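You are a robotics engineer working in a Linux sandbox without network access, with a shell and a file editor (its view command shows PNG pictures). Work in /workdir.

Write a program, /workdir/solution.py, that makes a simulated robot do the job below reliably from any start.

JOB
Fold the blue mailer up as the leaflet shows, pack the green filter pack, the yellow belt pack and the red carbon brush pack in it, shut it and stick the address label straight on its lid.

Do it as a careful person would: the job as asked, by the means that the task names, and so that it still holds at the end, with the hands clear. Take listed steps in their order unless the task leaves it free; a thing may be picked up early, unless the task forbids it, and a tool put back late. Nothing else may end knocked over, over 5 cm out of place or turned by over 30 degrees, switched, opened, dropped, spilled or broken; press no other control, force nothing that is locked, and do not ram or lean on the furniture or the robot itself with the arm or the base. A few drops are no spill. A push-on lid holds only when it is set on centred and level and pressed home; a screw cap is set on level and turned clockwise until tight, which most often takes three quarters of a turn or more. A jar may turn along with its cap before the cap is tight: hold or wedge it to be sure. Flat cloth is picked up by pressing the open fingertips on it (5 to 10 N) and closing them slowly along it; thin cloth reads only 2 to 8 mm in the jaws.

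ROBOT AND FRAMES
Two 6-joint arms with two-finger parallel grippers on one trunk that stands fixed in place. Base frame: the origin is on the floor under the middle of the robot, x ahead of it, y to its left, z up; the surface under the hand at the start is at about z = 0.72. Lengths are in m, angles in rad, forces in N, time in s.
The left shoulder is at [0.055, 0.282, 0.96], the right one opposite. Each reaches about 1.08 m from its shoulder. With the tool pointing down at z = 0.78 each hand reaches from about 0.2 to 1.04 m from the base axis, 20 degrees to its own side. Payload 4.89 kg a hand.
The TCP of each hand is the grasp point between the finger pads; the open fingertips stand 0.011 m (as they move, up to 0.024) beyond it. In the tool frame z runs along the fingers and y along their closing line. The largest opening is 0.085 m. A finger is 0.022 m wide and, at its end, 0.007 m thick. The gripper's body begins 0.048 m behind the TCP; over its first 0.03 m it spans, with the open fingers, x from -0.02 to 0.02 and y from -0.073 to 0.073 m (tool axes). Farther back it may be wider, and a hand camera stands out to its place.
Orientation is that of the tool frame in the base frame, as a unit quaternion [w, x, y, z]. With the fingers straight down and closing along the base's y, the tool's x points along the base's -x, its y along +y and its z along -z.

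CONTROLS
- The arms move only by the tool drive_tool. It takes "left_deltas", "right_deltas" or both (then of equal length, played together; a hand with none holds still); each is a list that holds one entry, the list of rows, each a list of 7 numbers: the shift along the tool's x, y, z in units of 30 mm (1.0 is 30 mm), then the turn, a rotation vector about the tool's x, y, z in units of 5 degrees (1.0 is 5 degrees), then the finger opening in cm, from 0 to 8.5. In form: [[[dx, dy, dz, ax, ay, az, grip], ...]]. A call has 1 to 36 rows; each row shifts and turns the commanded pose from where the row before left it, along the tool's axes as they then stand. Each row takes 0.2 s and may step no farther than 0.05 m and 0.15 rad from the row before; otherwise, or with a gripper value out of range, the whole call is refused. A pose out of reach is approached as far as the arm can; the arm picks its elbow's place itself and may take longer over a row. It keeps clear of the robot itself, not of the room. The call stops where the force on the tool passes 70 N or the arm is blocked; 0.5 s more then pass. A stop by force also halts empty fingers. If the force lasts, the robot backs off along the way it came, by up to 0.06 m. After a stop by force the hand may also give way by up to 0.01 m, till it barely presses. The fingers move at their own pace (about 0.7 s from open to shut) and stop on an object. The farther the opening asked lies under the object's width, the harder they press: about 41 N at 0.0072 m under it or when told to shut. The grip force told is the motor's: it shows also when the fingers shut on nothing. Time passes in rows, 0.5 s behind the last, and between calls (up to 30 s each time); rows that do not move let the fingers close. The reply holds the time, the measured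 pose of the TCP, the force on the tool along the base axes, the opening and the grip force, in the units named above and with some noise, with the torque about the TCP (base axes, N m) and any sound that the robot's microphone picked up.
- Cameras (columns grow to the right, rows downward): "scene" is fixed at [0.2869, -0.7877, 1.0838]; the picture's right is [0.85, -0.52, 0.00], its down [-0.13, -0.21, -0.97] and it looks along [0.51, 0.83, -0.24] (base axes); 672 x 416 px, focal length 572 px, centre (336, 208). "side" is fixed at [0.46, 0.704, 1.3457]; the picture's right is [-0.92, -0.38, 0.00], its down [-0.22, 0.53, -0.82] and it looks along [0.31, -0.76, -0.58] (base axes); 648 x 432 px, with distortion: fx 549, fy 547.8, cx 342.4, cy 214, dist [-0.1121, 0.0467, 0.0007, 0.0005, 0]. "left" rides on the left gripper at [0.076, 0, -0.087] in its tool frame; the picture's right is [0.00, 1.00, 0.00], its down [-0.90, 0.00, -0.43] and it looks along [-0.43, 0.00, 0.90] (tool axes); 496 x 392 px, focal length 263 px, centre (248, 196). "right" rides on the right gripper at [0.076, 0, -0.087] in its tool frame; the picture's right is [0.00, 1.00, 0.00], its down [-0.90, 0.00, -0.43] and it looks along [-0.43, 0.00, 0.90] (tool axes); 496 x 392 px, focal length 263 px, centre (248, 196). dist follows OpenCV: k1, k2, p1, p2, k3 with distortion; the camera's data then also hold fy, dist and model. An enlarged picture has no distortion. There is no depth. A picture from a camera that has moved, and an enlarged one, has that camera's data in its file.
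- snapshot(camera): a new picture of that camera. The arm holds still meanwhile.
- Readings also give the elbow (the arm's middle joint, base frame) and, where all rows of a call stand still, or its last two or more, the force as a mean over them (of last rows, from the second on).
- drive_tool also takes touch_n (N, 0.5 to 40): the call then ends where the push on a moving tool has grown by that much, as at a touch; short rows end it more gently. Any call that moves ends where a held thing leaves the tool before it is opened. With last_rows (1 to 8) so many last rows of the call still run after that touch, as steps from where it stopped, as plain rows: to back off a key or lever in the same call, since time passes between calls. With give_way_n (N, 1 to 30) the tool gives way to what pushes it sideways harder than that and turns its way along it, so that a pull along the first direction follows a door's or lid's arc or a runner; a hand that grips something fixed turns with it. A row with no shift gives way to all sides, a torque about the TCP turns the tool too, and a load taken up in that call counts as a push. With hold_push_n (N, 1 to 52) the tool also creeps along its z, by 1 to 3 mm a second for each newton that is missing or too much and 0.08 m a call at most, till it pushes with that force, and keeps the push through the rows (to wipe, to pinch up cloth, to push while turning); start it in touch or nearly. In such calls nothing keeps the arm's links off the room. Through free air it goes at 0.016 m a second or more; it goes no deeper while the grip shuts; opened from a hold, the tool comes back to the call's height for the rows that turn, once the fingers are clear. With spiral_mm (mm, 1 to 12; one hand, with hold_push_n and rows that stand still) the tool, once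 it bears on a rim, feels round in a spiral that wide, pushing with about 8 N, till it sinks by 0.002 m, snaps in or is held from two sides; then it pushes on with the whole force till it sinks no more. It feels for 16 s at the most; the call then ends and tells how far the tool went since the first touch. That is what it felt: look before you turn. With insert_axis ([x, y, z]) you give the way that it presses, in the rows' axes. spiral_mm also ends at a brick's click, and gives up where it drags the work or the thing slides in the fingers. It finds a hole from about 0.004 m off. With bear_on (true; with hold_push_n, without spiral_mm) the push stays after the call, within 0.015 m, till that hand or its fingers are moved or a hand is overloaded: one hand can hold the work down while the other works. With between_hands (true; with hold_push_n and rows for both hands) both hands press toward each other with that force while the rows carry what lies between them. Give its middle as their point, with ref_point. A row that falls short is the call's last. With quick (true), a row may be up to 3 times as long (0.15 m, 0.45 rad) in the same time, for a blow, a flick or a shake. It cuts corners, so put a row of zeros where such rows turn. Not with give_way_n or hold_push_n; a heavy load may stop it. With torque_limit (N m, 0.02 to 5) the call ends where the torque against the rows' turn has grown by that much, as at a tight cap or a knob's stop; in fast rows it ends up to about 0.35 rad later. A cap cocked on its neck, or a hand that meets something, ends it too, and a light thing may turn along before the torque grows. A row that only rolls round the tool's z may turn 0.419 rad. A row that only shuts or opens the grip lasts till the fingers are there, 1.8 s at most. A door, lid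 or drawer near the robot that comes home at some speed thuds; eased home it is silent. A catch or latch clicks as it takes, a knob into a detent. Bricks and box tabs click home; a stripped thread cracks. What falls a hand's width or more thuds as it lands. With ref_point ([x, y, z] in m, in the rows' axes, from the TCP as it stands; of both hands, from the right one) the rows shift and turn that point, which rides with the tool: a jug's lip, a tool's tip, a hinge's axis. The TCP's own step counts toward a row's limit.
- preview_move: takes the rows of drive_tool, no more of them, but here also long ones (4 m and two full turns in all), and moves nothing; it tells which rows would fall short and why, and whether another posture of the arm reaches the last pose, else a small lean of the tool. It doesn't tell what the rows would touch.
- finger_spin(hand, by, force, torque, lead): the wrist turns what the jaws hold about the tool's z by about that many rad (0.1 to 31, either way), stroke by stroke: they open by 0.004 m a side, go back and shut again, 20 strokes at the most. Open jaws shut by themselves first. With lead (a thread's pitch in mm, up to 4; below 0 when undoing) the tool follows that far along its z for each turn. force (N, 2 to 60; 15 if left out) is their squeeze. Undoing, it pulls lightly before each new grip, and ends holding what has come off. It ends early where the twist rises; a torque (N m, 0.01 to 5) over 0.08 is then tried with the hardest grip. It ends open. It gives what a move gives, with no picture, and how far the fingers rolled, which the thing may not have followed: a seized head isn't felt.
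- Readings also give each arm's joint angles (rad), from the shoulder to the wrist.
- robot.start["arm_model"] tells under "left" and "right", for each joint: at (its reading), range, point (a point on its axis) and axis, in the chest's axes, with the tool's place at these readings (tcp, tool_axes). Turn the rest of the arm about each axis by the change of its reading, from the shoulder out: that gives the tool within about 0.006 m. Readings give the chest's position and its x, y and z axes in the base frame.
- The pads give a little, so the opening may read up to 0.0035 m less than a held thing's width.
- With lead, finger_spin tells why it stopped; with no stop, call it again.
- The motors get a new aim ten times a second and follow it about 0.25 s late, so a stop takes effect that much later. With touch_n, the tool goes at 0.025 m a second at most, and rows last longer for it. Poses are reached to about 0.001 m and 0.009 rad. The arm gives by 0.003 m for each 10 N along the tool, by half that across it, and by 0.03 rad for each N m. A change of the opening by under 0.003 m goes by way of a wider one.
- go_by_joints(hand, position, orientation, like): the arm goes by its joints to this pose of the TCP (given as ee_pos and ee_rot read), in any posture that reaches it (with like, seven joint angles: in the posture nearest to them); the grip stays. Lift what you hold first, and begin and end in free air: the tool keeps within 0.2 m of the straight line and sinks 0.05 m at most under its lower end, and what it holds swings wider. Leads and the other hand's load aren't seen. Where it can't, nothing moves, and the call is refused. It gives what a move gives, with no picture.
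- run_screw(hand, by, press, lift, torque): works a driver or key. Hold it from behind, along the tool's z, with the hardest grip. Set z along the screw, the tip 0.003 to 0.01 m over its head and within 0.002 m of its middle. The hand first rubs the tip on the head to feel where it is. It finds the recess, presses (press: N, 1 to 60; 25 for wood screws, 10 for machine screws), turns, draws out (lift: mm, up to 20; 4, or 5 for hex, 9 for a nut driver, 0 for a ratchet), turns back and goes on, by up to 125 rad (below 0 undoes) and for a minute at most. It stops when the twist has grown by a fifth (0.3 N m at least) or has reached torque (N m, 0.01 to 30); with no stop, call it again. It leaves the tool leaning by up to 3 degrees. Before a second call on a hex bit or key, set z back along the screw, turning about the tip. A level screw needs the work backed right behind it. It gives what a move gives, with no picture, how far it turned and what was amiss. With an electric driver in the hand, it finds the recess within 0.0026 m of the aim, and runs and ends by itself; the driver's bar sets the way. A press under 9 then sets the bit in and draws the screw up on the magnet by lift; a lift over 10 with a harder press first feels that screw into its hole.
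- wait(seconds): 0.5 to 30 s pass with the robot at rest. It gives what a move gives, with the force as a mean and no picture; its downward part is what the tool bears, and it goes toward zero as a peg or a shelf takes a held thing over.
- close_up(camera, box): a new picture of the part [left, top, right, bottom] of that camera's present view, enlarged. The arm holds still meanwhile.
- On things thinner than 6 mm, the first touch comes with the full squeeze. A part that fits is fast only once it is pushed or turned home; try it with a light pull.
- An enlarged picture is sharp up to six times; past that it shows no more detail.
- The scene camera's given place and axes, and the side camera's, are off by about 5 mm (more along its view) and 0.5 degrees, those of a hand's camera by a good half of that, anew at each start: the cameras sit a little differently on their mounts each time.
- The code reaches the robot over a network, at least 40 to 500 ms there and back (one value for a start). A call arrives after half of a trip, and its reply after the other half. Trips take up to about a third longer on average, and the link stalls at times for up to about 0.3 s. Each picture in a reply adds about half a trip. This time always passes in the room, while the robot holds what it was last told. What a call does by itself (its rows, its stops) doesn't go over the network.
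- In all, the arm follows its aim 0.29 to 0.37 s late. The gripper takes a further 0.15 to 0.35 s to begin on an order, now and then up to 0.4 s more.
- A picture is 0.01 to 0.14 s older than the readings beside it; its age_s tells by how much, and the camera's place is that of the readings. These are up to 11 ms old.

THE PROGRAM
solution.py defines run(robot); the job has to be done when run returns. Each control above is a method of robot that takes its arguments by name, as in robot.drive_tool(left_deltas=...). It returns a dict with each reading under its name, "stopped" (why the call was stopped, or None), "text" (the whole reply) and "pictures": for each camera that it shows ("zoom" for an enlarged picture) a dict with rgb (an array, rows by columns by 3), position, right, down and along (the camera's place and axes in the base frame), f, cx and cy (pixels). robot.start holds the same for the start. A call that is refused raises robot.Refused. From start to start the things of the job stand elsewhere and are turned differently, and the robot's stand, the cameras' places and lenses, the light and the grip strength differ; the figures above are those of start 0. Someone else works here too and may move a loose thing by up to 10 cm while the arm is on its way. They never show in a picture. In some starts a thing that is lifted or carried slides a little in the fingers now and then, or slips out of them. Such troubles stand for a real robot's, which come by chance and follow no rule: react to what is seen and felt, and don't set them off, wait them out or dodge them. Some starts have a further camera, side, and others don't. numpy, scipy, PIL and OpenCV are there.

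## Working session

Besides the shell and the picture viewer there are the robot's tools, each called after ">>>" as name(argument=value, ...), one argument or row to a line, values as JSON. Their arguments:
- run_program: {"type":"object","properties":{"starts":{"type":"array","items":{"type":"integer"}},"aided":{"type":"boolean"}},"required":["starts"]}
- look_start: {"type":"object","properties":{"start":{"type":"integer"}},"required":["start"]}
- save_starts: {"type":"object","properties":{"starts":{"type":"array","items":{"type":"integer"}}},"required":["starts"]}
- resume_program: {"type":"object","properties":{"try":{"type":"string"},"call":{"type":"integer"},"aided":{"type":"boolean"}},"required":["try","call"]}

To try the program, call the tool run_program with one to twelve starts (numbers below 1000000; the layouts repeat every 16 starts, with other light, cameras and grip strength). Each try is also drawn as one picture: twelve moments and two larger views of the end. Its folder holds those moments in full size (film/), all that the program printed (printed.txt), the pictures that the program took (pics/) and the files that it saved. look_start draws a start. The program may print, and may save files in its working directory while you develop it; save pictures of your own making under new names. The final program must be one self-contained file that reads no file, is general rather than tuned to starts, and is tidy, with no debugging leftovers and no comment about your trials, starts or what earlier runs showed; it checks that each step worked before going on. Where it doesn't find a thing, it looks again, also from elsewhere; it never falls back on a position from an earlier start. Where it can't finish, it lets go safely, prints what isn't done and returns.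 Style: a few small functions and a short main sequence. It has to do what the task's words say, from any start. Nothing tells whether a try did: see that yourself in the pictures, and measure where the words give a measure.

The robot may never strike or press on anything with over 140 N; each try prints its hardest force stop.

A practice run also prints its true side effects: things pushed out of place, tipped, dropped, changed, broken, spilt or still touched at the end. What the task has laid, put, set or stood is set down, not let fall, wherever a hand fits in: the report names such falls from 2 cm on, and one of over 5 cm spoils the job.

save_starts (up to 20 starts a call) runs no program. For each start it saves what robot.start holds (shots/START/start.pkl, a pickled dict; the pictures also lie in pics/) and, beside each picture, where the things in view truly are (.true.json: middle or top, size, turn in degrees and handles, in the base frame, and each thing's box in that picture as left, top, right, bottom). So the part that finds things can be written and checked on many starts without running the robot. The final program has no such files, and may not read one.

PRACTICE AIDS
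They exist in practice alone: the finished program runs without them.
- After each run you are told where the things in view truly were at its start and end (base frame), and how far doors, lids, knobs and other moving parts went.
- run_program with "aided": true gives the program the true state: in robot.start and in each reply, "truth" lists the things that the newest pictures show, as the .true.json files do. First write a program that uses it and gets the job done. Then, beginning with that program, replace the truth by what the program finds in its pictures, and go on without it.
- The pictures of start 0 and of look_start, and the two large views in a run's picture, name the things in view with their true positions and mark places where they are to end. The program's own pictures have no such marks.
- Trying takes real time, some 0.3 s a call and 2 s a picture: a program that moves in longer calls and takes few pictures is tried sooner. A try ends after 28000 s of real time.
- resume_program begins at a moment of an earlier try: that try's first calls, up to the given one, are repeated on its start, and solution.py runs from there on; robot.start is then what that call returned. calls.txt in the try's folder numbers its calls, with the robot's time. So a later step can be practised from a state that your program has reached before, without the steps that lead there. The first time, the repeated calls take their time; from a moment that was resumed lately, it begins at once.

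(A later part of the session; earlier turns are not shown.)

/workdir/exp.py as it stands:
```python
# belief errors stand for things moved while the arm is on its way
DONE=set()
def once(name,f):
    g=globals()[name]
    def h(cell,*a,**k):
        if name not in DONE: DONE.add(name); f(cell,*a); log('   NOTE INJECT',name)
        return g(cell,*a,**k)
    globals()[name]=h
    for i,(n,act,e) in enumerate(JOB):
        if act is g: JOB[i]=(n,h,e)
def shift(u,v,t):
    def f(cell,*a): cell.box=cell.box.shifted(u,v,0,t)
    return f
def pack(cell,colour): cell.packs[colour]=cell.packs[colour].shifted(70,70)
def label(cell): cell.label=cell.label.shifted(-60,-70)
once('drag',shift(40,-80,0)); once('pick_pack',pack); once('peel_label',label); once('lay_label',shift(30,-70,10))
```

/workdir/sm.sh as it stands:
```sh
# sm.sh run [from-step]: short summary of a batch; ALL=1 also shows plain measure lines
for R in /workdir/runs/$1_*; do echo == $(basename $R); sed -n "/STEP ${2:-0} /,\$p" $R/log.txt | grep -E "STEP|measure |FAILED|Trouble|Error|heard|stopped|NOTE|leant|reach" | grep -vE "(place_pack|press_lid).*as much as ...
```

```bash
cd /workdir; ./sm.sh 092 | grep -v "rake:" | cut -c1-210; sed -n '/STEP 10 /,$p' runs/092_start172/log.txt | grep -vE "look_round|measure>|>measure|real" | cut -c1-260 | head -24
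```

```text
== 092_start161
S1  NOTE INJECT drag
S1  NOTE Trouble: the blank has been moved
S1  0.93 moved [-39.8 80.2] 0.0 
S1  0.94 moved [14.7 2.3] 5.2 
S1  0.94 moved [9.5 0.8] 3.3 
S10  NOTE INJECT pick_pack
S10  0.89 moved [0.3 0.2] -0.0 F=90 B=91
S16  NOTE INJECT peel_label
S17  NOTE INJECT lay_label
S17  NOTE matches [0.83, 0.85, 0.82, 0.77, 0.73, 0.74]
S17  0.77 moved [-12.6 72. ] -9.9 F=89 B=92
STEP 18 press the label down (call 386)
== 092_start169
S1  NOTE INJECT drag
S1  NOTE Trouble: the blank has been moved
S1  0.92 moved [-39.8 80.1] 0.0 
S1  0.92 moved [14. 1.4] -5.7 
S1  0.94 moved [11.8 0.2] -4.7 
S10  NOTE INJECT pick_pack
S10  0.89 moved [ 0.2 -0.4] -0.0 F=90 B=91
S14  NOTE Trouble: the lid crease stands at 43 degrees
S14  0.89 moved [0.1 0. ] -0.0 F=91 B=91 T=72 L=41
S16  NOTE INJECT peel_label
S17  NOTE INJECT lay_label
S17  0.93 moved [-17.3 73.4] -10.0 F=89 B=90
STEP 18 press the label down (call 401)
== 092_start172
S1  NOTE INJECT drag
S1  NOTE Trouble: the blank has been moved
S1  0.90 moved [-40.1 79.8] -0.0 
S1  0.88 moved [14.4 4.3] -3.2 
S1  0.87 moved [8.3 0.3] -2.7 
S10  NOTE INJECT pick_pack
S10 #227 t=554 locate_pack>travel:1036 L[-345.5 324.9 166.6] F[-0.5 -0.5 0.4] g85.0 left OOR: row 15 (row 15: the arm would meet the robot's body;
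S10  NOTE Trouble: out of reach, approached as far as the arm can: row 15 (row 15: the arm would meet the robot's body; short by 0.004 m and 0.017 rad)
S10 #228 t=557 attempt>let_go:1429 L[-335.6 318.9 178.4] F[ 0.1 -0.1 -0.1] g85.0 the left forearm leant on something, up to 67 N hardest press of base, trunk or arm so far: 63 N stopped in r
S10  0.87 moved [0.2 0.1] -0.0 F=90 B=91
S10 #259 t=631 locate_pack>travel:1036 L[-338.3 317.8 165. ] F[0.8 0.5 0.3] g85.0 left OOR: row 14 (row 14: the arm would meet the robot's body; hardest press of base, trunk or arm so far: 6
S10  NOTE Trouble: out of reach, approached as far as the arm can: row 14 (row 14: the arm would meet the robot's body; short by 0.006 m and 0.017 rad)
S10 #260 t=633 attempt>let_go:1429 L[-338.6 318.4 177.4] F[0. 0.8 0.8] g85.0 the left forearm leant on something, up to 28 N hardest press of base, trunk or arm so far: 63 N stopped in row 7
S10 #262 t=639 measure>look_round:551 L[-40. 186.3 254.6] F[-0.3 0.1 0.1] g85.0 R[ -40.1 -186.1 255.9] F[-0.3 0.2 -1.2] g85.0 the left forearm leant on something, up to 11 N hardest press of
S10  0.88 moved [0.1 0.1] -0.0 F=90 B=91
S10 #291 t=707 locate_pack>travel:1036 L[-340.7 322. 168.1] F[0.4 0.7 0. ] g85.0 left OOR: row 14 (row 14: the arm would meet the robot's body; hardest press of base, trunk or arm so far: 63
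S10  NOTE Trouble: out of reach, approached as far as the arm can: row 14 (row 14: the arm would meet the robot's body; short by 0.004 m and 0.017 rad)
S10 #292 t=710 attempt>let_go:1429 L[-331.4 314.9 177.2] F[ 0.7 -1.2 0.4] g85.0 the left forearm leant on something, up to 81 N hardest press of base, trunk or arm so far: 79 N stopped in ro
S10  0.89 moved [-0.1 -0.1] 0.0 F=90 B=91
S10 FAILED Traceback (most recent call last):
STEP 10 put the packs in (call 214)
STEP 10 put the packs in (call 214)
#215 t=527 carry>grip_wall:756 R[-53.7 -50.3  31.5] F[ 0.4 -0.   0.2] g2.9
#216 t=531 turn_tray>carry:773 R[-41.4   1.1  31.7] F[0.2 0.3 0.1] g2.9
#217 t=533 carry>release_wall:762 R[-54.5 -69.3 102.2] F[0.4 0.3 0.5] g34.9
   measure 0.89 moved [1.5 0.5] -0.0 z 720.0 F=90 B=91
#225 t=549 packs_inside>travel:1036 L[  3.   -2.1 168.3] F[-0.1  0.4 -0.6] g85.0
   packs 
   NOTE INJECT pick_pack
#227 t=554 locate_pack>travel:1036 L[-345.5  324.9  166.6] F[-0.5 -0.5  0.4] g85.0 left hand out of reach, approached as far as the arm can: row 15 (row 15: the arm would meet the robot's body;
   NOTE Trouble: out of reach, approached as far as the arm can: row 15 (row 15: the arm would meet the robot's body; short by 0.004 m and 0.017 rad)
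#228 t=557 attempt>let_go:1429 L[-335.6  318.9  178.4] F[ 0.1 -0.1 -0.1] g85.0 the left forearm leant on something, up to 67 N hardest press of base, trunk or arm so far: 63 N stopped in row 7 (left hand): the arm was blocked; the commanded pose is now the mea
#229 t=560 attempt>let_go:1429 R[ -43.8 -191.3  370.1] F[ 0.1  0.2 -0.2] g84.9 hardest press of base, trunk or arm so far: 63 N
   measure 0.87 moved [0.2 0.1] -0.0 z 720.0 F=90 B=91
#237 t=579 carry>grip_wall:756 R[-54.  -49.8  31.5] F[ 0.1 -0.6  0.1] g2.7 hardest press of base, trunk or arm so far: 63 N
#238 t=583 bring_back>carry:773 R[-32.5 -92.1  32. ] F[-0.3 -0.6 -1.3] g2.7 hardest press of base, trunk or arm so far: 63 N
#239 t=586 carry>release_wall:762 R[-52.5 -66.8 101.9] F[-0.  -0.6  0.4] g34.8 hardest press of base, trunk or arm so far: 63 N
   measure 0.87 moved [ 1.1 -0.5] -0.3 z 720.0 F=90 B=91
#247 t=604 carry>grip_wall:756 R[-55.  -51.2  33.3] F[ 0.8 -0.6  0.5] g2.9 hardest press of base, trunk or arm so far: 63 N
#248 t=608 turn_tray>carry:773 R[-41.7   3.3  33.1] F[-0.1  0.6  0.5] g2.9 hardest press of base, trunk or arm so far: 63 N
#249 t=610 carry>release_wall:762 R[-55.1 -69.8 101.2] F[-0.   0.3  0.6] g34.7 hardest press of base, trunk or arm so far: 63 N
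   measure 0.89 moved [0.2 0.7] -0.0 z 720.1 F=90 B=91
#257 t=627 packs_inside>travel:1036 L[  4.9   0.7 167.9] F[0.1 1.  0.2] g85.0 hardest press of base, trunk or arm so far: 63 N
   packs 
#259 t=631 locate_pack>travel:1036 L[-338.3  317.8  165. ] F[0.8 0.5 0.3] g85.0 left hand out of reach, approached as far as the arm can: row 14 (row 14: the arm would meet the robot's body; hardest press of base, trunk or arm so far: 63 N
```

```bash
cd /workdir && ls && wc -l src/*.py && cat src/g_pack.py
```

```text
__pycache__
base.py
build.sh
dev.py
devfoot.py
dry.py
dry2.py
ed.py
ev2.py
exp.py
extra.py
geo.py
good_082.py
good_088.py
good_089.py
kin.py
last.sh
lat.py
lay.py
main.py
mont.py
off.py
ortho0.png
paths.py
pics
proto.py
runs
sheet.sh
shots
sm.sh
solution.py
src
start0
steps.py
summ.py
t_118.py
t_arm.py
t_arm2.py
t_ear.py
t_ear2.py
t_house.py
t_hover.py
t_jump.py
t_lab.py
t_lab2.py
t_meas.py
t_moved.py
t_reach.py
t_roll.py
t_start.py
t_tight.py
t_track.py
t_tuck.py
tables.pkl
tail.sh
top.py
  200 src/a_base.py
  239 src/b_vision.py
  101 src/c_motion.py
   91 src/d_survey.py
   76 src/e_slide.py
  294 src/f_fold.py
  183 src/g_pack.py
  108 src/h_shut.py
   93 src/i_label.py
   86 src/z_main.py
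 1471 total


# ---------------------------------------------------------------- packing

GRIP_HEIGHT = 9
BESIDE_LID = (120, 330, 0)  # packs that are hard to reach are drawn toward here
PACK_U, PACK_EDGE = 3, 77  # the packs keep away from the front and the sides, leaving room for the tuck and the wings


def in_box(cell, frame):
    return (abs(cell.box.local(frame[:3])[:2]) < (WALL_U, WALL_V)).all()


def outside_box(cell):
    return lambda frame: on_table(cell)(frame) and not in_box(cell, frame)


def facing(point, origin=SHOULDER):
    """A frame at the point with u pointing away from the origin."""
    return Frame(*point[:3], np.degrees(np.arctan2(*(point[:2] - origin[:2])[::-1])))


def behind_lid(cell, pack):
    """Whether the left wrist would come down on the upright lid when reaching for the pack."""
    u, v, _ = facing(pack).local(cell.box.world((WALL_U, 142, 0)))
    return u < 0 and v > -35


def travel(cell, frame, pose):
    """Take the left hand to a pose, round the upright lid."""
    start, end = cell.where(LEFT), cell.box.local_pose(frame.world_pose(pose))
    (u0, v0, z0), (u1, v1, z1) = start.tip, end.tip
    round_lid = max(u0, u1) > 0 and min(u0, u1) < 200 and min(v0, v1) < 260
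    way = [spot.by(0, max(260 - spot.tip[1], 0), max(z0, z1) - spot.tip[2]) for spot in (start, end)] if round_lid else []
    cell.move(LEFT, *way, end, rest=1)
    cell.settle(LEFT)


def locate_pack(cell, colour):
    """Look for a pack from above its last known place, and then from all round."""
    for which in (None, 2, 0, 3, 1):
        if which is None and cell.packs[colour]:
            travel(cell, facing(cell.packs[colour]), Pose(vec(-50, 0, 150), lean(-25), 85))
            views = cell.views(LEFT)
        else:
            travel(cell, cell.box, lookout(LEFT))
            views = look_round(cell, which or 0, cell.box)
        cell.packs[colour] = find_pack(views, colour, cell.box.z, outside_box(cell))
        if cell.packs[colour]:
            return cell.packs[colour]
    raise Trouble(f"the {colour} pack was not found")


def rake(cell, frame, above, shift):
    """Set a fingertip on the pack below and draw it along."""
    travel(cell, frame, above.by(0, 0, 70))
    cell.move(LEFT, above, frame=frame, rest=1)
    cell.move(LEFT, above.by(0, 0, -16).slow(3), frame=frame, touch_n=3)
    top = cell.where(LEFT, frame).by(0, 0, -1.5)
    cell.move(LEFT, top, *[top.by(*shift, 0).slow(8)] * 2, top.by(*shift, 75), frame=frame)


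def holds(cell, colour):
    cell.laden = abs(cell.gap(LEFT) - PACKS[colour][1]) < 5
    return cell.laden


def pick_pack(cell, colour):
    width = PACKS[colour][1]
    grip = Pose(vec(0, 0, GRIP_HEIGHT), lean(-10), width + 20)
    for _ in range(6):
        pack = locate_pack(cell, colour)
        pack = pack._replace(yaw=facing(pack).yaw + wrap(pack.yaw - facing(pack).yaw, 180))
        if overreach(LEFT, pack.world(grip.back(WRIST).tip)) > 0 or behind_lid(cell, pack):
            way = facing(pack, cell.box.world(BESIDE_LID))
            rake(cell, way, Pose(vec(0, 0, 33), lean(-35)), (-110, 0))
            cell.packs[colour] = way.shifted(-110, 0)
            continue
        travel(cell, pack, grip.by(0, 0, 90))
        cell.move(LEFT, grip.by(0, 0, 35), frame=pack, rest=2)
        seen = find_pack(cell.views(LEFT), colour, cell.box.z, outside_box(cell))
        if seen and near(pack, 8)(seen):
            pack = seen._replace(yaw=pack.yaw + wrap(seen.yaw - pack.yaw, 180))
            if cell.move(LEFT, grip.by(0, 0, 18), grip.slow(6), frame=pack, touch_n=6):
                cell.move(LEFT, grip.open(width - 9), frame=pack, rest=4)
                if holds(cell, colour):
                    cell.move(LEFT, grip.by(0, 0, 88).open(width - 9), frame=pack)
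                    return
                cell.move(LEFT, grip, frame=pack, rest=3)
        rise(cell, LEFT, 70)
    raise Trouble(f"the {colour} pack could not be picked up")


def place_pack(cell, colour, v, lowest):
    """Set the pack down in the mailer, unless it has slipped out on the way."""
    width = PACKS[colour][1]
    down = Pose(vec(PACK_U, v, CARD + GRIP_HEIGHT), lean(-10), width - 9)
    travel(cell, cell.box, down.by(-7, 0, 86))
    if holds(cell, colour):
        cell.move(LEFT, down.by(0, 0, 16), rest=1)
        cell.move(LEFT, down.by(0, 0, lowest - down.tip[2]).slow(3), touch_n=4)
        free = cell.where(LEFT).open(width + 5)
        cell.laden = False
        cell.move(LEFT, *[free] * 4, free.by(0, 0, 30), free.by(-10, 0, 90))


def packs_inside(cell):
    """Where the packs lie that are on the mailer's floor, in its frame."""
    travel(cell, cell.box, Pose(vec(3, 0, 168), lean(), 85))
    views = cell.views(LEFT)
    found = {colour: find_pack(views, colour, cell.box.z + CARD, partial(in_box, cell)) for colour in PACKS}
    return {colour: Frame(*cell.box.local(pack[:3]), wrap(pack.yaw - cell.box.yaw, 180)) for colour, pack in found.items() if pack}


def draw_pack(cell, pack, shift):
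    spot = np.clip(pack.y, -58, 58)
    rake(cell, cell.box, Pose(vec(pack.x, spot, 35), lean(-10, -0.35 * spot)), shift * (1 + 2 / np.hypot(*shift)))


def shove(cell, colour, pack, side, room):
    """Push a pack toward a side wall; draw it there if no finger fits into the room behind it."""
    width = PACKS[colour][1]
    start, end = (Pose(vec(PACK_U, v, 8), lean(-10))
                  for v in (pack.y - side * (width + min(room, 34)) / 2, side * (PACK_EDGE - width - 11.5)))
    if abs(start.tip[1]) < 32:
        cell.move(LEFT, start.by(-14, 0, 100), start.by(0, 0, 28), rest=1)
        if cell.move(LEFT, start.slow(6), touch_n=5):
            cell.move(LEFT, end.slow(8), end, end.by(0, -side * 8, 0), start.by(0, 0, 30), start.by(-14, 0, 100))
            return
        cell.move(LEFT, start.by(0, 0, 30), start.by(-14, 0, 100))
    draw_pack(cell, pack, vec(0, side * (PACK_EDGE - width / 2) - pack.y))


def turn_tray(cell):
    """Turn the tray toward the left arm if its wrist would come down on the lid."""
    excess = cell.box.yaw - facing(cell.box).yaw - 45
    if excess > 8:
        carry(cell, cell.box.shifted(0.7 * excess, 0, 0, -excess))


def fill_tray(cell):
    """The first two packs go to the sides, the third between them, where only the fingers' thin ends fit."""
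    for _ in range(14):
        inside = packs_inside(cell)
        cell.packed |= set(inside)
        missing = sorted(set(PACKS) - cell.packed, key=lambda colour: cell.packs[colour].x if cell.packs[colour] else np.inf)
        if not missing:
            return inside
        sides = list(zip(sorted(inside, key=lambda colour: inside[colour].y), (RIGHT, LEFT)))
        edges = [inside[colour].y - side * PACKS[colour][1] / 2 for colour, side in sides]
        short = [(colour, inside[colour], side) for colour, side in sides
                 if side * inside[colour].y + PACKS[colour][1] / 2 < PACK_EDGE - 6]
        if short:
            shove(cell, *short[-1], room=edges[1] - edges[0] if len(edges) > 1 else np.inf)
            measure(cell)
            continue
        pick_pack(cell, missing[0])
        if len(inside) < 2:
            place_pack(cell, missing[0], (-20, 24)[len(inside)], 8)
        else:
            place_pack(cell, missing[0], np.mean(edges), 16.5)
    raise Trouble("the packs are not all in the mailer")


def way_out_of_lid(colour, pack):
    """The shift that takes a pack from where a wing or the tuck will come down."""
    length, width, _ = PACKS[colour]
    farthest = PACK_EDGE - width / 2 - 25 * abs(sin(pack.yaw))
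    return vec(max(length / 2 - 42 - pack.x, 0), np.clip(pack.y, -farthest, farthest) - pack.y)


def pack_mailer(cell):
    """Put the packs in and draw them clear of the lid's way."""
    turn_tray(cell)
    for _ in range(6):
        inside = fill_tray(cell)
        shifts = [(pack, way_out_of_lid(colour, pack)) for colour, pack in inside.items()]
        astray = [(pack, shift) for pack, shift in shifts if abs(shift).max() >= 3]
        if not astray:
            return
        draw_pack(cell, *astray[0])
        measure(cell)
    raise Trouble("a pack lies in the lid's way")
```

```bash
cd /workdir && cat src/c_motion.py && cat src/z_main.py
```

```text
# ---------------------------------------------------------------- motion

ROW_TURN = 0.14
SHOULDER, ARM_REACH, WRIST = vec(60, 420, 960), 905, 266  # the left arm's; the wrist lies behind the fingertips


def overreach(side, wrist):
    return np.linalg.norm(wrist - SHOULDER * (1, side, 1)) - ARM_REACH


def stepped(start, path):
    """The path cut into poses that lie one row apart."""
    poses = []
    for end in path:
        turn = Rotation.from_matrix(start.axes.T @ end.axes).as_rotvec()
        shift = end.tcp() - start.tcp()
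        count = int(max(1, np.ceil(np.linalg.norm(shift) / end.step), np.ceil(np.linalg.norm(turn) / ROW_TURN)))
        for share in np.arange(1, count + 1) / count:
            axes = start.axes @ Rotation.from_rotvec(turn * share).as_matrix()
            poses.append(end._replace(tip=start.tcp() + shift * share + axes[:, 2] * finger_reach(end.gap), axes=axes))
        start = end
    return poses


def rows_for(start, poses):
    rows = []
    for a, b in zip([start] + poses, poses):
        turn = Rotation.from_matrix(a.axes.T @ b.axes).as_rotvec(degrees=True)
        rows.append([float(x) for x in (*a.axes.T @ (b.tcp() - a.tcp()) / 30, *turn / 5, b.gap / 10)])
    return rows


class Cell:
    """The robot, and what is known about the things before it."""

    def __init__(self, robot):
        self.robot, self.reading, self.laden, self.clicks = robot, robot.start, False, 0
        self.aim = {side: self.hand(side) for side in SIDES}
        self.mounts = {side: np.zeros(6) for side in SIDES}
        self.box = self.table = self.workplace = self.label = None
        self.angles, self.packs, self.packed = {}, {}, set()

    def gap(self, side):
        return float(np.clip(1000 * self.reading[HAND[side] + "_finger_gap"], 0, 85))

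    def hand(self, side, gap=None):
        """The measured pose in the base frame."""
        gap = self.gap(side) if gap is None else gap
        axes = Rotation.from_quat(np.roll(self.reading[HAND[side] + "_ee_rot"], -1)).as_matrix()
        return Pose(1000 * np.array(self.reading[HAND[side] + "_ee_pos"]) + axes[:, 2] * finger_reach(gap), axes, gap)

    def where(self, side, frame=None):
        return (frame or self.box).local_pose(self.aim[side]).slow(45)

    def settle(self, *sides):
        """Take the measured pose as the commanded one: after a stop, or in free air."""
        for side in sides:
            self.aim[side] = self.hand(side, self.aim[side].gap)

    def move(self, side, *path, **options):
        return self.move_both({side: path}, **options)

    def move_both(self, paths, frame=None, rest=0, **options):
        """Follow the paths together and rest for some rows; False if a touch has ended it."""
        paths = {side: [(frame or self.box).world_pose(pose) for pose in path] for side, path in paths.items()}
        for _ in range(12):
            paths = {side: stepped(self.aim[side], path) for side, path in paths.items()}
            count, rest = max(map(len, paths.values())) + rest, 0
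            paths = {side: path + path[-1:] * (count - len(path)) for side, path in paths.items()}
            rows = {HAND[side] + "_deltas": [rows_for(self.aim[side], path[:36])] for side, path in paths.items()}
            self.reading = self.robot.drive_tool(**rows, **options)
            self.clicks += len(re.findall(r"heard:.*click", self.reading["text"]))
            stop = self.reading["stopped"] or "".join(re.findall(r"out of reach.*", self.reading["text"]))
            row = re.search(r"row (\d+)", stop)
            done = int(row[1]) if row else min(count, 36)
            self.aim.update({side: path[done - 1] for side, path in paths.items()})
            if stop:
                self.settle(*paths)
                if "as much as was asked" in stop:
                    return False
                if "left the tool" in stop:
                    done -= 1
                elif "out of reach" not in stop or "would meet" in stop:
                    self.settle(*SIDES)
                    raise Trouble(stop)
            if done == count:
                return True
            paths = {side: path[done:] for side, path in paths.items()}
        raise Trouble("a move was stopped again and again")

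    def views(self, *sides, pictures=None):
        hands = {side: self.hand(side) for side in SIDES}
        return [View((pictures or self.robot.snapshot(camera=HAND[side])["pictures"])[HAND[side]], side, self.mounts[side], hands)
                for side in sides]

    def look_from(self, poses, frame=None):
        self.move_both({side: [pose] for side, pose in poses.items()}, frame, rest=1)
        self.settle(*poses)
        return self.views(*poses)




# ---------------------------------------------------------------- the job

def creases(side, angle, *parts):
    return {f"{HAND[side]} {part}": angle for part in parts}


def ears(wall):
    return {f"{name} {wall} ear": -17 for name in HAND.values()}


JOB = [  # what is done, how, and at what angles the creases should stand afterward
    ("find the things", survey, None),
    ("slide the blank to the table's edge", slide_to_edge, None),
    ("fold the front wall", fold_front, {"front": 87, **ears("front")}),
    ("raise the lid", raise_lid, {"back": 40}),
    ("fold the back wall", fold_back, {"back": 87, **ears("back")}),
    ("fold the left ears", partial(fold_ears, side=LEFT), creases(LEFT, 88, "front ear", "back ear")),
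    ("fold the right ears", partial(fold_ears, side=RIGHT), creases(RIGHT, 88, "front ear", "back ear")),
    ("lock the right wall", partial(lock_side, side=RIGHT), creases(RIGHT, 90, "outer", "top", "inner")),
    ("lock the left wall", partial(lock_side, side=LEFT), creases(LEFT, 90, "outer", "top", "inner")),
    ("press the side walls home", seat_sides, {}),
    ("put the packs in", pack_mailer, {}),
    ("fold the left wing", partial(fold_wing, side=LEFT), creases(LEFT, 90, "wing")),
    ("fold the right wing", partial(fold_wing, side=RIGHT), creases(RIGHT, 90, "wing")),
    ("fold the tuck", fold_tuck, {"tuck": 75, "lid": -3}),
    ("tuck the lid in", tuck_lid_in, {"lid": 77, "tuck": 98}),
    ("press the lid shut", press_lid, {"lid": 90, "tuck": 90}),
    ("peel the label", peel_label, None),
    ("lay the label on the lid", lay_label, None),
    ("press the label down", press_label, None)]


def let_go(cell):
    """Set down what is carried, open the fingers and draw the hands up, one that holds card last."""
    cell.settle(*SIDES)
    if cell.laden:
        cell.laden, pose = False, cell.where(LEFT, BASE)
        cell.move(LEFT, pose.by(0, 0, TABLE_HEIGHT + GRIP_HEIGHT - pose.tip[2]).slow(5), frame=BASE, touch_n=4)
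    for side in sorted(SIDES, key=lambda side: 0.8 < cell.gap(side) < 12):
        pose = cell.where(side, BASE).open(min(cell.gap(side) + 30, 85))
        with suppress(Trouble):
            cell.move(side, *[pose] * 4, pose.back(25).by(0, 0, 90).slow(15), frame=BASE)


def bring_back(cell):
    """Take the mailer back if it has been pushed out of place and no wing is in the hand's way."""
    if not cell.workplace or cell.angles.get("left wing", 0) > 45:
        return
    if cell.angles.get("front", 0) < 75:
        if not lies_at(cell, cell.workplace, 12, 25, 6):
            slide_to_edge(cell)
    elif not lies_at(cell, cell.workplace, 22, 25, 7):
        carry(cell, cell.workplace)


def attempt(cell, action, expected):
    """Carry out a step and check it; after a failure, let go and see how things stand."""
    try:
        bring_back(cell)
        action(cell)
        if expected is not None:
            measure(cell, expected)
            hidden = {name: angle for name, angle in expected.items() if name.endswith(("top", "inner", "tuck"))}
            for name, angle in expected.items():
                if name not in hidden and angle > 0 and cell.angles[name] < angle - (5 if name.endswith("wing") else 14):
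                    raise Trouble(f"the {name} crease stands at {cell.angles[name]:.0f} degrees")
            cell.angles.update(hidden)
        return True
    except (Trouble, cell.robot.Refused) as trouble:
        print("Trouble:", trouble)
    with suppress(Trouble, cell.robot.Refused):
        let_go(cell)
        if cell.table:
            measure(cell, expected or {})
    return False


def run(robot):
    cell = Cell(robot)
    for done, (_, action, expected) in enumerate(JOB):
        if not any(attempt(cell, action, expected) for _ in range(3)):
            print("Not done:", "; ".join(name for name, *_ in JOB[done:]))
            return
    print("The mailer is folded, packed, shut and labelled.")
```

```bash
cd /workdir && cat src/a_base.py src/b_vision.py
```

```text
"""Fold the blue mailer, pack it, shut it and stick the address label on its lid.

Lengths are in mm, angles in degrees. A pose is that of the fingertips. Unless another frame
is given it is in the mailer's frame: origin on the table under the middle of its floor,
u toward the lid, v to the left, z up. A side is +1 for left and -1 for right.
"""
import re
from contextlib import suppress
from functools import partial
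from typing import NamedTuple

import cv2
import numpy as np
from scipy.ndimage import map_coordinates
from scipy.spatial.transform import Rotation

LEFT, RIGHT = 1, -1
SIDES = (LEFT, RIGHT)
HAND = {LEFT: "left", RIGHT: "right"}
TABLE_HEIGHT = 720.0
ramp = np.interp


class Trouble(Exception):
    """A step has not worked."""


# ---------------------------------------------------------------- geometry

def vec(*values):
    return np.array(values, float)


def sin(angle):
    return np.sin(np.radians(angle))


def cos(angle):
    return np.cos(np.radians(angle))


def rot_u(a):
    return np.array([[1, 0, 0], [0, cos(a), -sin(a)], [0, sin(a), cos(a)]])


def rot_v(a):
    return np.array([[cos(a), 0, sin(a)], [0, 1, 0], [-sin(a), 0, cos(a)]])


def rot_z(a):
    return np.array([[cos(a), -sin(a), 0], [sin(a), cos(a), 0], [0, 0, 1]])


def wrap(angle, period=360):
    return (angle + period / 2) % period - period / 2


def span(start, end, step):
    return np.linspace(start, end, int(np.ceil(abs(end - start) / step)) + 1)


def lean(u=0, v=0, roll=0):
    """Tool axes: fingers down, rolled about the vertical, the wrist leaning toward +u and +v."""
    return rot_u(-v) @ rot_v(u) @ rot_z(roll) @ np.diag([-1.0, 1.0, -1.0])


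def finger_reach(gap):
    """How far the fingertips stand beyond the TCP."""
    return ramp(gap, [0, 20, 40, 60, 85], [23.8, 23.8, 22.4, 19, 10.7])


class Pose(NamedTuple):
    tip: np.ndarray
    axes: np.ndarray
    gap: float = 0
    step: float = 45  # the longest row on the way here

    def by(self, u, v, z):
        return self._replace(tip=self.tip + (u, v, z))

    def back(self, length):
        return self._replace(tip=self.tip - length * self.axes[:, 2])

    def open(self, gap):
        return self._replace(gap=gap)

    def slow(self, step):
        return self._replace(step=step)

    def turned(self, centre, turn):
        return self._replace(tip=centre + turn @ (self.tip - centre), axes=turn @ self.axes)

    def tcp(self):
        return self.back(finger_reach(self.gap)).tip


class Frame(NamedTuple):
    """An upright frame, given in the robot's base frame."""
    x: float
    y: float
    z: float
    yaw: float

    def world(self, points):
        return np.asarray(points) @ rot_z(self.yaw).T + self[:3]

    def local(self, points):
        return (np.asarray(points) - self[:3]) @ rot_z(self.yaw)

    def shifted(self, u, v, z=0, yaw=0):
        return Frame(*self.world((u, v, z)), self.yaw + yaw)

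    def world_pose(self, pose):
        return pose._replace(tip=self.world(pose.tip), axes=rot_z(self.yaw) @ pose.axes)

    def local_pose(self, pose):
        return pose._replace(tip=self.local(pose.tip), axes=rot_z(-self.yaw) @ pose.axes)


BASE = Frame(0, 0, 0, 0)


# ---------------------------------------------------------------- the things of the job

CARD = 3.0
WALL_U, WALL_V, RIM = 53.7, 98.5, 66.7  # creases round the floor, height of the walls
PACKS = {"green": (82, 50, 18), "red": (58, 36, 18), "yellow": (86, 42, 17)}
LABEL, FEEDER_HEIGHT = (70, 90), 75


def rectangle(u0, u1, v0, v1):
    return [(u0, v0), (u1, v0), (u1, v1), (u0, v1)]


def anticlockwise(outline):
    points = np.array(outline, np.float32)
    points = points if cv2.contourArea(points, oriented=True) > 0 else points[::-1]
    return np.c_[points, np.zeros(len(points))]


def cut_blank():
    """Each panel of the flat blank: its parent, its crease (0: at u, 1: at v), its outline."""
    ear = np.array([(57.3, 95.7), (57.3, 141), (61, 144.7), (99, 144.7), (113.5, 120), (114.7, 95.7)])
    wing = np.array([(120, 87.5), (126, 105), (137, 120), (163, 142.5), (194.5, 142.5), (214, 87.5)])
    tuck = [(221.5, -83), (261, -83), (274, -78), (279, -65), (279, 65), (274, 78), (261, 83), (221.5, 83)]
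    panels = {"floor": (None, 0, 0, rectangle(-WALL_U, WALL_U, -WALL_V, WALL_V)),
              "front": ("floor", 0, -WALL_U, rectangle(-116.7, -WALL_U, -95.7, 95.7)),
              "back": ("floor", 0, WALL_U, rectangle(WALL_U, 117.5, -95.7, 95.7)),
              "lid": ("back", 0, 117.5, rectangle(117.5, 221.5, -87.5, 87.5)),
              "tuck": ("lid", 0, 221.5, tuck)}
    for s, name in HAND.items():
        panels[name + " front ear"] = ("front", 1, s * 95.7, ear * (-1, s))
        panels[name + " back ear"] = ("back", 1, s * 95.7, ear * (1, s))
        panels[name + " wing"] = ("lid", 1, s * 87.5, wing * (1, s))
        panels[name + " outer"] = ("floor", 1, s * WALL_V, rectangle(-55.3, 55.3, s * WALL_V, s * 162.2))
        panels[name + " top"] = (name + " outer", 1, s * 162.2, rectangle(-51, 51, s * 162.2, s * 168.8))
        panels[name + " inner"] = (name + " top", 1, s * 168.8, rectangle(-48.3, 48.3, s * 168.8, s * 230.5))
    return {name: (*panel[:3], anticlockwise(panel[3])) for name, panel in panels.items()}


PANELS = cut_blank()


def folded(angles):
    """Turn and shift that bring each panel's middle plane from the flat blank to its place."""
    places = {None: (np.eye(3), vec(0, 0, CARD / 2))}
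    for name, (parent, axis, at, _) in PANELS.items():
        angle = angles.get(name, 0) * np.sign(at)
        turn, pivot = rot_u(angle) if axis else rot_v(-angle), np.eye(3)[axis] * at
        outer, shift = places[parent]
        places[name] = outer @ turn, outer @ (pivot - turn @ pivot) + shift
    return places


def mailer_faces(angles):
    places, half = folded(angles), vec(0, 0, CARD / 2)
    return [face @ places[name][0].T + places[name][1] for name, (*_, outline) in PANELS.items()
            for face in (outline + half, outline[::-1] - half)]


def flat_face(length, width):
    return anticlockwise(rectangle(-length / 2, length / 2, -width / 2, width / 2))


def block_faces(length, width, height):
    foot = flat_face(length, width)
    top = foot + (0, 0, height)
    return [top] + [np.array([foot[i - 1], foot[i], top[i], top[i - 1]]) for i in range(4)]


def gripper_parts(gap):
    """Corners of convex pieces that enclose the two fingers and the body, from the fingertips."""
    def piece(sections):
        return np.array([(x, y, -h) for xs, ys, h in sections for x in xs for y in ys])
    inner, pad, link = gap / 2 - 1, (-12, 12), (-21, 21)
    parts = [piece([(pad, (inner, inner + 10), -2), (pad, (inner, inner + 18), 8), (pad, (inner, inner + 20), 42)]),
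             piece([(link, (inner - 3, 36 + 0.42 * gap), 36), (link, (0, 66 + 0.13 * gap), 66), (link, (0, 70), 108)])]
    return parts + [part * (1, -1, 1) for part in parts] + [piece([((-56, 101), (-45, 45), h) for h in (88, 320)])]


# ---------------------------------------------------------------- vision

WHITES = {"white": (0.2, 0.65), "bright white": (0.28, 0.85), "brightest white": (0.2, 1.0), "dull white": (0.28, 0.45)}
COLOURS = {  # hue, how far off it may be, least and most saturation, least value as a share of the picture's highlights
    "blue": (218, 22, 0.3, 1, 0.1), "green": (135, 45, 0.22, 1, 0.12), "red": (0, 15, 0.4, 1, 0.15),
    "yellow": (49, 12, 0.6, 1, 0.18), **{name: (0, 180, 0, *limits) for name, limits in WHITES.items()}}
MOUNT_SPREAD = vec(3, 3, 3, 0.3, 0.3, 0.3)
COARSE = 6


def contours(mask):
    return cv2.findContours(mask, cv2.RETR_EXTERNAL, cv2.CHAIN_APPROX_SIMPLE)[0]


def closed(mask):
    return cv2.morphologyEx(mask.astype(np.uint8), cv2.MORPH_CLOSE, cv2.getStructuringElement(cv2.MORPH_ELLIPSE, (9, 9)))


def with_glare(mask, glare):
    """Convex patches of the mask, each joined by the glare that borders on it."""
    joined = closed(mask | (glare & (cv2.distanceTransform(1 - mask, cv2.DIST_L2, 3) < 120)))
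    count, labels = cv2.connectedComponents(joined)
    coloured = np.bincount(labels[mask > 0], minlength=count) > 100 + 0.1 * np.bincount(labels.ravel())
    filled = np.zeros_like(mask)
    for contour in contours(coloured[labels].astype(np.uint8)):
        cv2.fillConvexPoly(filled, cv2.convexHull(contour), 1)
    return filled


class View:
    """A hand camera's picture at twice its size, with what the grippers hide marked off."""

    def __init__(self, picture, side, mount, hands):
        self.side, self.mount = side, mount
        self.place = 1000 * np.array(picture["position"], float)
        self.axes = np.array([picture[key] for key in ("right", "down", "along")], float)
        self.focal, self.centre = 2 * picture["f"], 2 * vec(picture["cx"], picture["cy"]) - 0.5
        smooth = cv2.GaussianBlur(picture["rgb"].astype(np.float32) / 255, (0, 0), 0.6)
        self.rgb = cv2.resize(smooth, None, fx=2, fy=2)
        self.hsv = cv2.cvtColor(self.rgb, cv2.COLOR_RGB2HSV)
        self.seen = np.ones(self.rgb.shape[:2], np.uint8)
        for owner, pose in hands.items():
            for part in gripper_parts(pose.gap)[:4 if owner == side else None]:
                corners = self.project(pose.tip + part @ pose.axes.T).clip(-9999, 9999).astype(np.int32)
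                cv2.fillConvexPoly(self.seen, cv2.convexHull(corners), 0)
        self.seen = cv2.erode(self.seen, np.ones((13, 13), np.uint8), borderValue=0)
        self.maps = {}

    def camera(self, mount=None):
        """Place and axes, put right for the way the camera sits on its mount."""
        mount = self.mount if mount is None else mount
        return self.place + mount[:3] @ self.axes, Rotation.from_rotvec(np.radians(mount[3:])).as_matrix() @ self.axes

    def project(self, points, mount=None):
        place, axes = self.camera(mount)
        local = (points - place) @ axes.T
        return self.centre + self.focal * local[:, :2] / np.maximum(local[:, 2:], 10)

    def on_level(self, pixels, z):
        place, axes = self.camera()
        rays = np.c_[(pixels - self.centre) / self.focal, np.ones(len(pixels))] @ axes
        return place + rays * (z - place[2]) / np.minimum(rays[:, 2:], -0.05)

    def mask(self, colour):
        """Where the colour is, the distance to its border, and a coarse vote for or against it."""
        if colour not in self.maps:
            hue, slack, pale, strong, dark = COLOURS[colour]
            h, s, v = cv2.split(self.hsv)
            mask = closed((abs(wrap(h - hue)) <= slack) & (s >= pale) & (s <= strong) & (v >= dark * np.percentile(v[::8, ::8], 93)))
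            if colour in PACKS:
                mask = with_glare(mask, (v > 0.85) & ((s < 0.15) | (abs(wrap(h - hue - 5)) <= 0.7 * slack)))
            elif colour in WHITES:
                cv2.drawContours(mask, contours(mask), -1, 1, -1)
            border = cv2.distanceTransform(1 - mask, cv2.DIST_L2, 5) - cv2.distanceTransform(mask, cv2.DIST_L2, 5)
            vote = cv2.blur((2.0 * mask - 1) * self.seen, (COARSE, COARSE))[::COARSE, ::COARSE]
            self.maps[colour] = mask, cv2.GaussianBlur(border.clip(-999, 999), (0, 0), 1), vote
        return self.maps[colour]

    def patches(self, colour, z):
        """Middle, area and direction of each patch of the colour, taken to lie at the height z."""
        for contour in contours(self.mask(colour)[0] * self.seen):
            if cv2.contourArea(contour) > 150:
                outline = self.on_level(contour[:, 0], z)[:, :2].astype(np.float32)
                middle, _, angle = cv2.minAreaRect(outline)
                yield middle, cv2.contourArea(outline), angle

    def draw(self, faces, shrink=1):
        """Silhouette of the faces, their corners in the picture, and which of them look this way."""
        corners = np.split(self.project(np.vstack(faces)), np.cumsum([len(face) for face in faces])[:-1])
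        facing = [cv2.contourArea(polygon.astype(np.float32), oriented=True) < 0 for polygon in corners]
        canvas = np.zeros_like(self.seen[::shrink, ::shrink])
        for polygon, shown in zip(corners, facing):
            if shown:
                cv2.fillPoly(canvas, [(polygon * 16 / shrink).astype(np.int32)], 1, shift=4)
        return canvas, corners, facing

    def outline(self, faces):
        """Weights that turn the faces' corners into points along the seen part of the silhouette."""
        canvas, corners, facing = self.draw(faces)
        first, weights = 0, []
        for polygon, shown in zip(corners, facing):
            for i in range(len(polygon) * shown):
                edge = polygon[i] - polygon[i - 1]
                length = np.hypot(*edge)
                share = (np.arange(4, min(length, 2000) - 3, 8) / max(length, 1))[:, None]
                points = polygon[i - 1] + share * edge
                beyond = sum(sample(canvas, points + vec(-edge[1], edge[0]) / max(length, 1) * out) for out in (3, 7, 11))
                share = share[(beyond == 0) & (sample(self.seen, points) > 0)]
                rows = np.zeros((len(share), sum(map(len, faces))))
                rows[:, [first + i, first + (i - 1) % len(polygon)]] = np.hstack([share, 1 - share])
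                weights.append(rows)
            first += len(polygon)
        return np.vstack(weights + [np.zeros((0, first))])


def sample(image, pixels, order=0, beyond="constant"):
    return map_coordinates(image, pixels.T[::-1], order=order, mode=beyond)


def placed(faces):
    """A shape whose four parameters are the frame that these faces stand in."""
    return lambda x: [Frame(*x).world(face) for face in faces]


def cover(views, colour, faces):
    """Coarse pixels of the silhouette that have the colour, less those that do not."""
    return sum((view.draw(faces, COARSE)[0] * view.mask(colour)[2]).sum() for view in views)


def climb(views, colour, shape, x, steps):
    """Step the parameters, ever more finely, while that covers the colour better."""
    x = np.array(x, float)
    best = cover(views, colour, shape(x))
    for scale in (4, 2, 1):
        moves = [sign * scale * row for row in np.diag(steps) if row.any() for sign in (1, -1)]
        for _ in range(15):
            score, k = max((cover(views, colour, shape(x + move)), k) for k, move in enumerate(moves))
            if score <= best:
                break
            best, x = score, x + moves[k]
    return best, x


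def refine(views, colour, shape, x, spread, calibrate=False):
    """Fit the shape's silhouette to the colour's border; also gives the share of it that matches.

    The spread tells how far each parameter may be off. With calibrate the mounts are fitted too.
    """
    n, mounts = len(x), {view.side: view.mount for view in views} if calibrate else {}
    guess = np.concatenate([x, [0], *mounts.values()])
    spread = np.concatenate([spread, [2], *[MOUNT_SPREAD] * len(mounts)])
    x = guess.astype(float)

    def misses(x):
        corners, trial = np.vstack(shape(x[:n])), dict(zip(mounts, x[n + 1:].reshape(-1, 6)))
        return np.concatenate([sample(view.mask(colour)[1], view.project(rim @ corners, trial.get(view.side)), 1, "nearest")
                               for view, rim in zip(views, rims)]) - x[n]

    for tolerance in (10, 5, 2.5, 1.5):
        rims = [view.outline(shape(x[:n])) for view in views]
        for _ in range(3):
            miss = misses(x)
            slopes = np.stack([(misses(x + 0.05 * row) - miss) / 0.05 for row in np.diag(spread)], 1)
            weighted = slopes.T / (1 + (miss / tolerance) ** 2) ** 2 / 9
            x -= spread * np.linalg.solve(weighted @ slopes + np.eye(len(x)), weighted @ miss + (x - guess) / spread)
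    for mount, fitted in zip(mounts.values(), x[n + 1:].reshape(-1, 6)):
        mount[:] = fitted
    return x[:n], np.count_nonzero(abs(misses(x)) < 3) / max(len(miss), 12)


def find(views, colour, faces, z, areas, turns, allowed=lambda frame: True):
    """Frames, the best first, in which the faces explain a patch of the colour."""
    shape, top, found = placed(faces), z + np.vstack(faces)[:, 2].max(), []
    for view in views:
        for middle, area, angle in view.patches(colour, top):
            if areas[0] < area < areas[1] and allowed(Frame(*middle, z, angle)):
                step = np.sqrt(areas[1]) / 60
                fits = [climb(views, colour, shape, (*middle, z, angle + turn), (step, step, 0, 2)) for turn in turns]
                found.append(max(fits, key=lambda fit: fit[0]))
    for _, x in sorted(found, key=lambda fit: -fit[0]):
        x, match = refine(views, colour, shape, x, (10, 10, 0.5, 10))
        if match > 0.55 and allowed(Frame(*x)):
            yield Frame(*x[:3], wrap(x[3]))


def find_blank(views):
    return next(find(views, "blue", mailer_faces({}), TABLE_HEIGHT, (15000, 150000), range(0, 360, 45)), None)


def find_pack(views, colour, z, allowed):
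    length, width, height = PACKS[colour]
    areas = (0.3 * length * width, 2.5 * length * width)
    return next(find(views, colour, block_faces(length, width, height), z, areas, (0, 90), allowed), None)


def shades(views, frame, us, vs):
    """How bright the seen part of a rectangle is, point by point."""
    points = frame.world([(u, v, 0) for u in span(*us, 6) for v in span(*vs, 6)])
    return np.concatenate([sample(view.hsv[..., 2], pixels)[sample(view.seen, pixels) > 0]
                           for view in views for pixels in [view.project(points)]])


def white_sheets(views, z, allowed):
    """Frames of white sheets of the label's size; a pale background takes a higher threshold."""
    area = LABEL[0] * LABEL[1]
    for white in WHITES:
        yield from find(views, white, [flat_face(*LABEL)], z, (0.4 * area, 1.6 * area), (0, 90), allowed)


def find_label(views, z, allowed):
    """The label's frame on its feeder, u from the free edge toward the dark feeder."""
    for sheet in white_sheets(views, z, allowed):
        label = sheet._replace(yaw=wrap(sheet.yaw, 180))
        paper, beyond = shades(views, label, (-30, 30), (-40, 40)), shades(views, label, (44, 90), (-45, 45))
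        if len(paper) > 60 and np.count_nonzero(beyond < 0.5 * np.percentile(paper, 70)) > 0.7 * len(beyond) + 8:
            return label
    return None


def find_table_edge(views, box):
    """A frame on the table's edge before the blank, u pointing onto the table."""
    warmth = [np.maximum(view.rgb[..., 0] - view.rgb[..., 2], 0) for view in views]
    depths = span(-280, -40, 2)
    grid = np.array([(u, v, 0) for u in depths for v in span(-400, 400, 10)])

    def drop(turn):
        total = 0
        for view, warm in zip(views, warmth):
            pixels = view.project(box.shifted(0, 0, 0, turn).world(grid))
            wood, seen = (sample(image, pixels).reshape(len(depths), -1) for image in (warm, view.seen))
            total = total + ((wood[2:] - wood[:-2]) * seen[2:] * seen[:-2]).sum(1)
        return total.max(), depths[total.argmax() + 1], turn

    strength, depth, turn = max(map(drop, span(-48, 48, 0.5)))
    if strength < 3:
        raise Trouble("the table's edge was not found")
    return box.shifted(0, 0, 0, turn).shifted(depth, 0)
```

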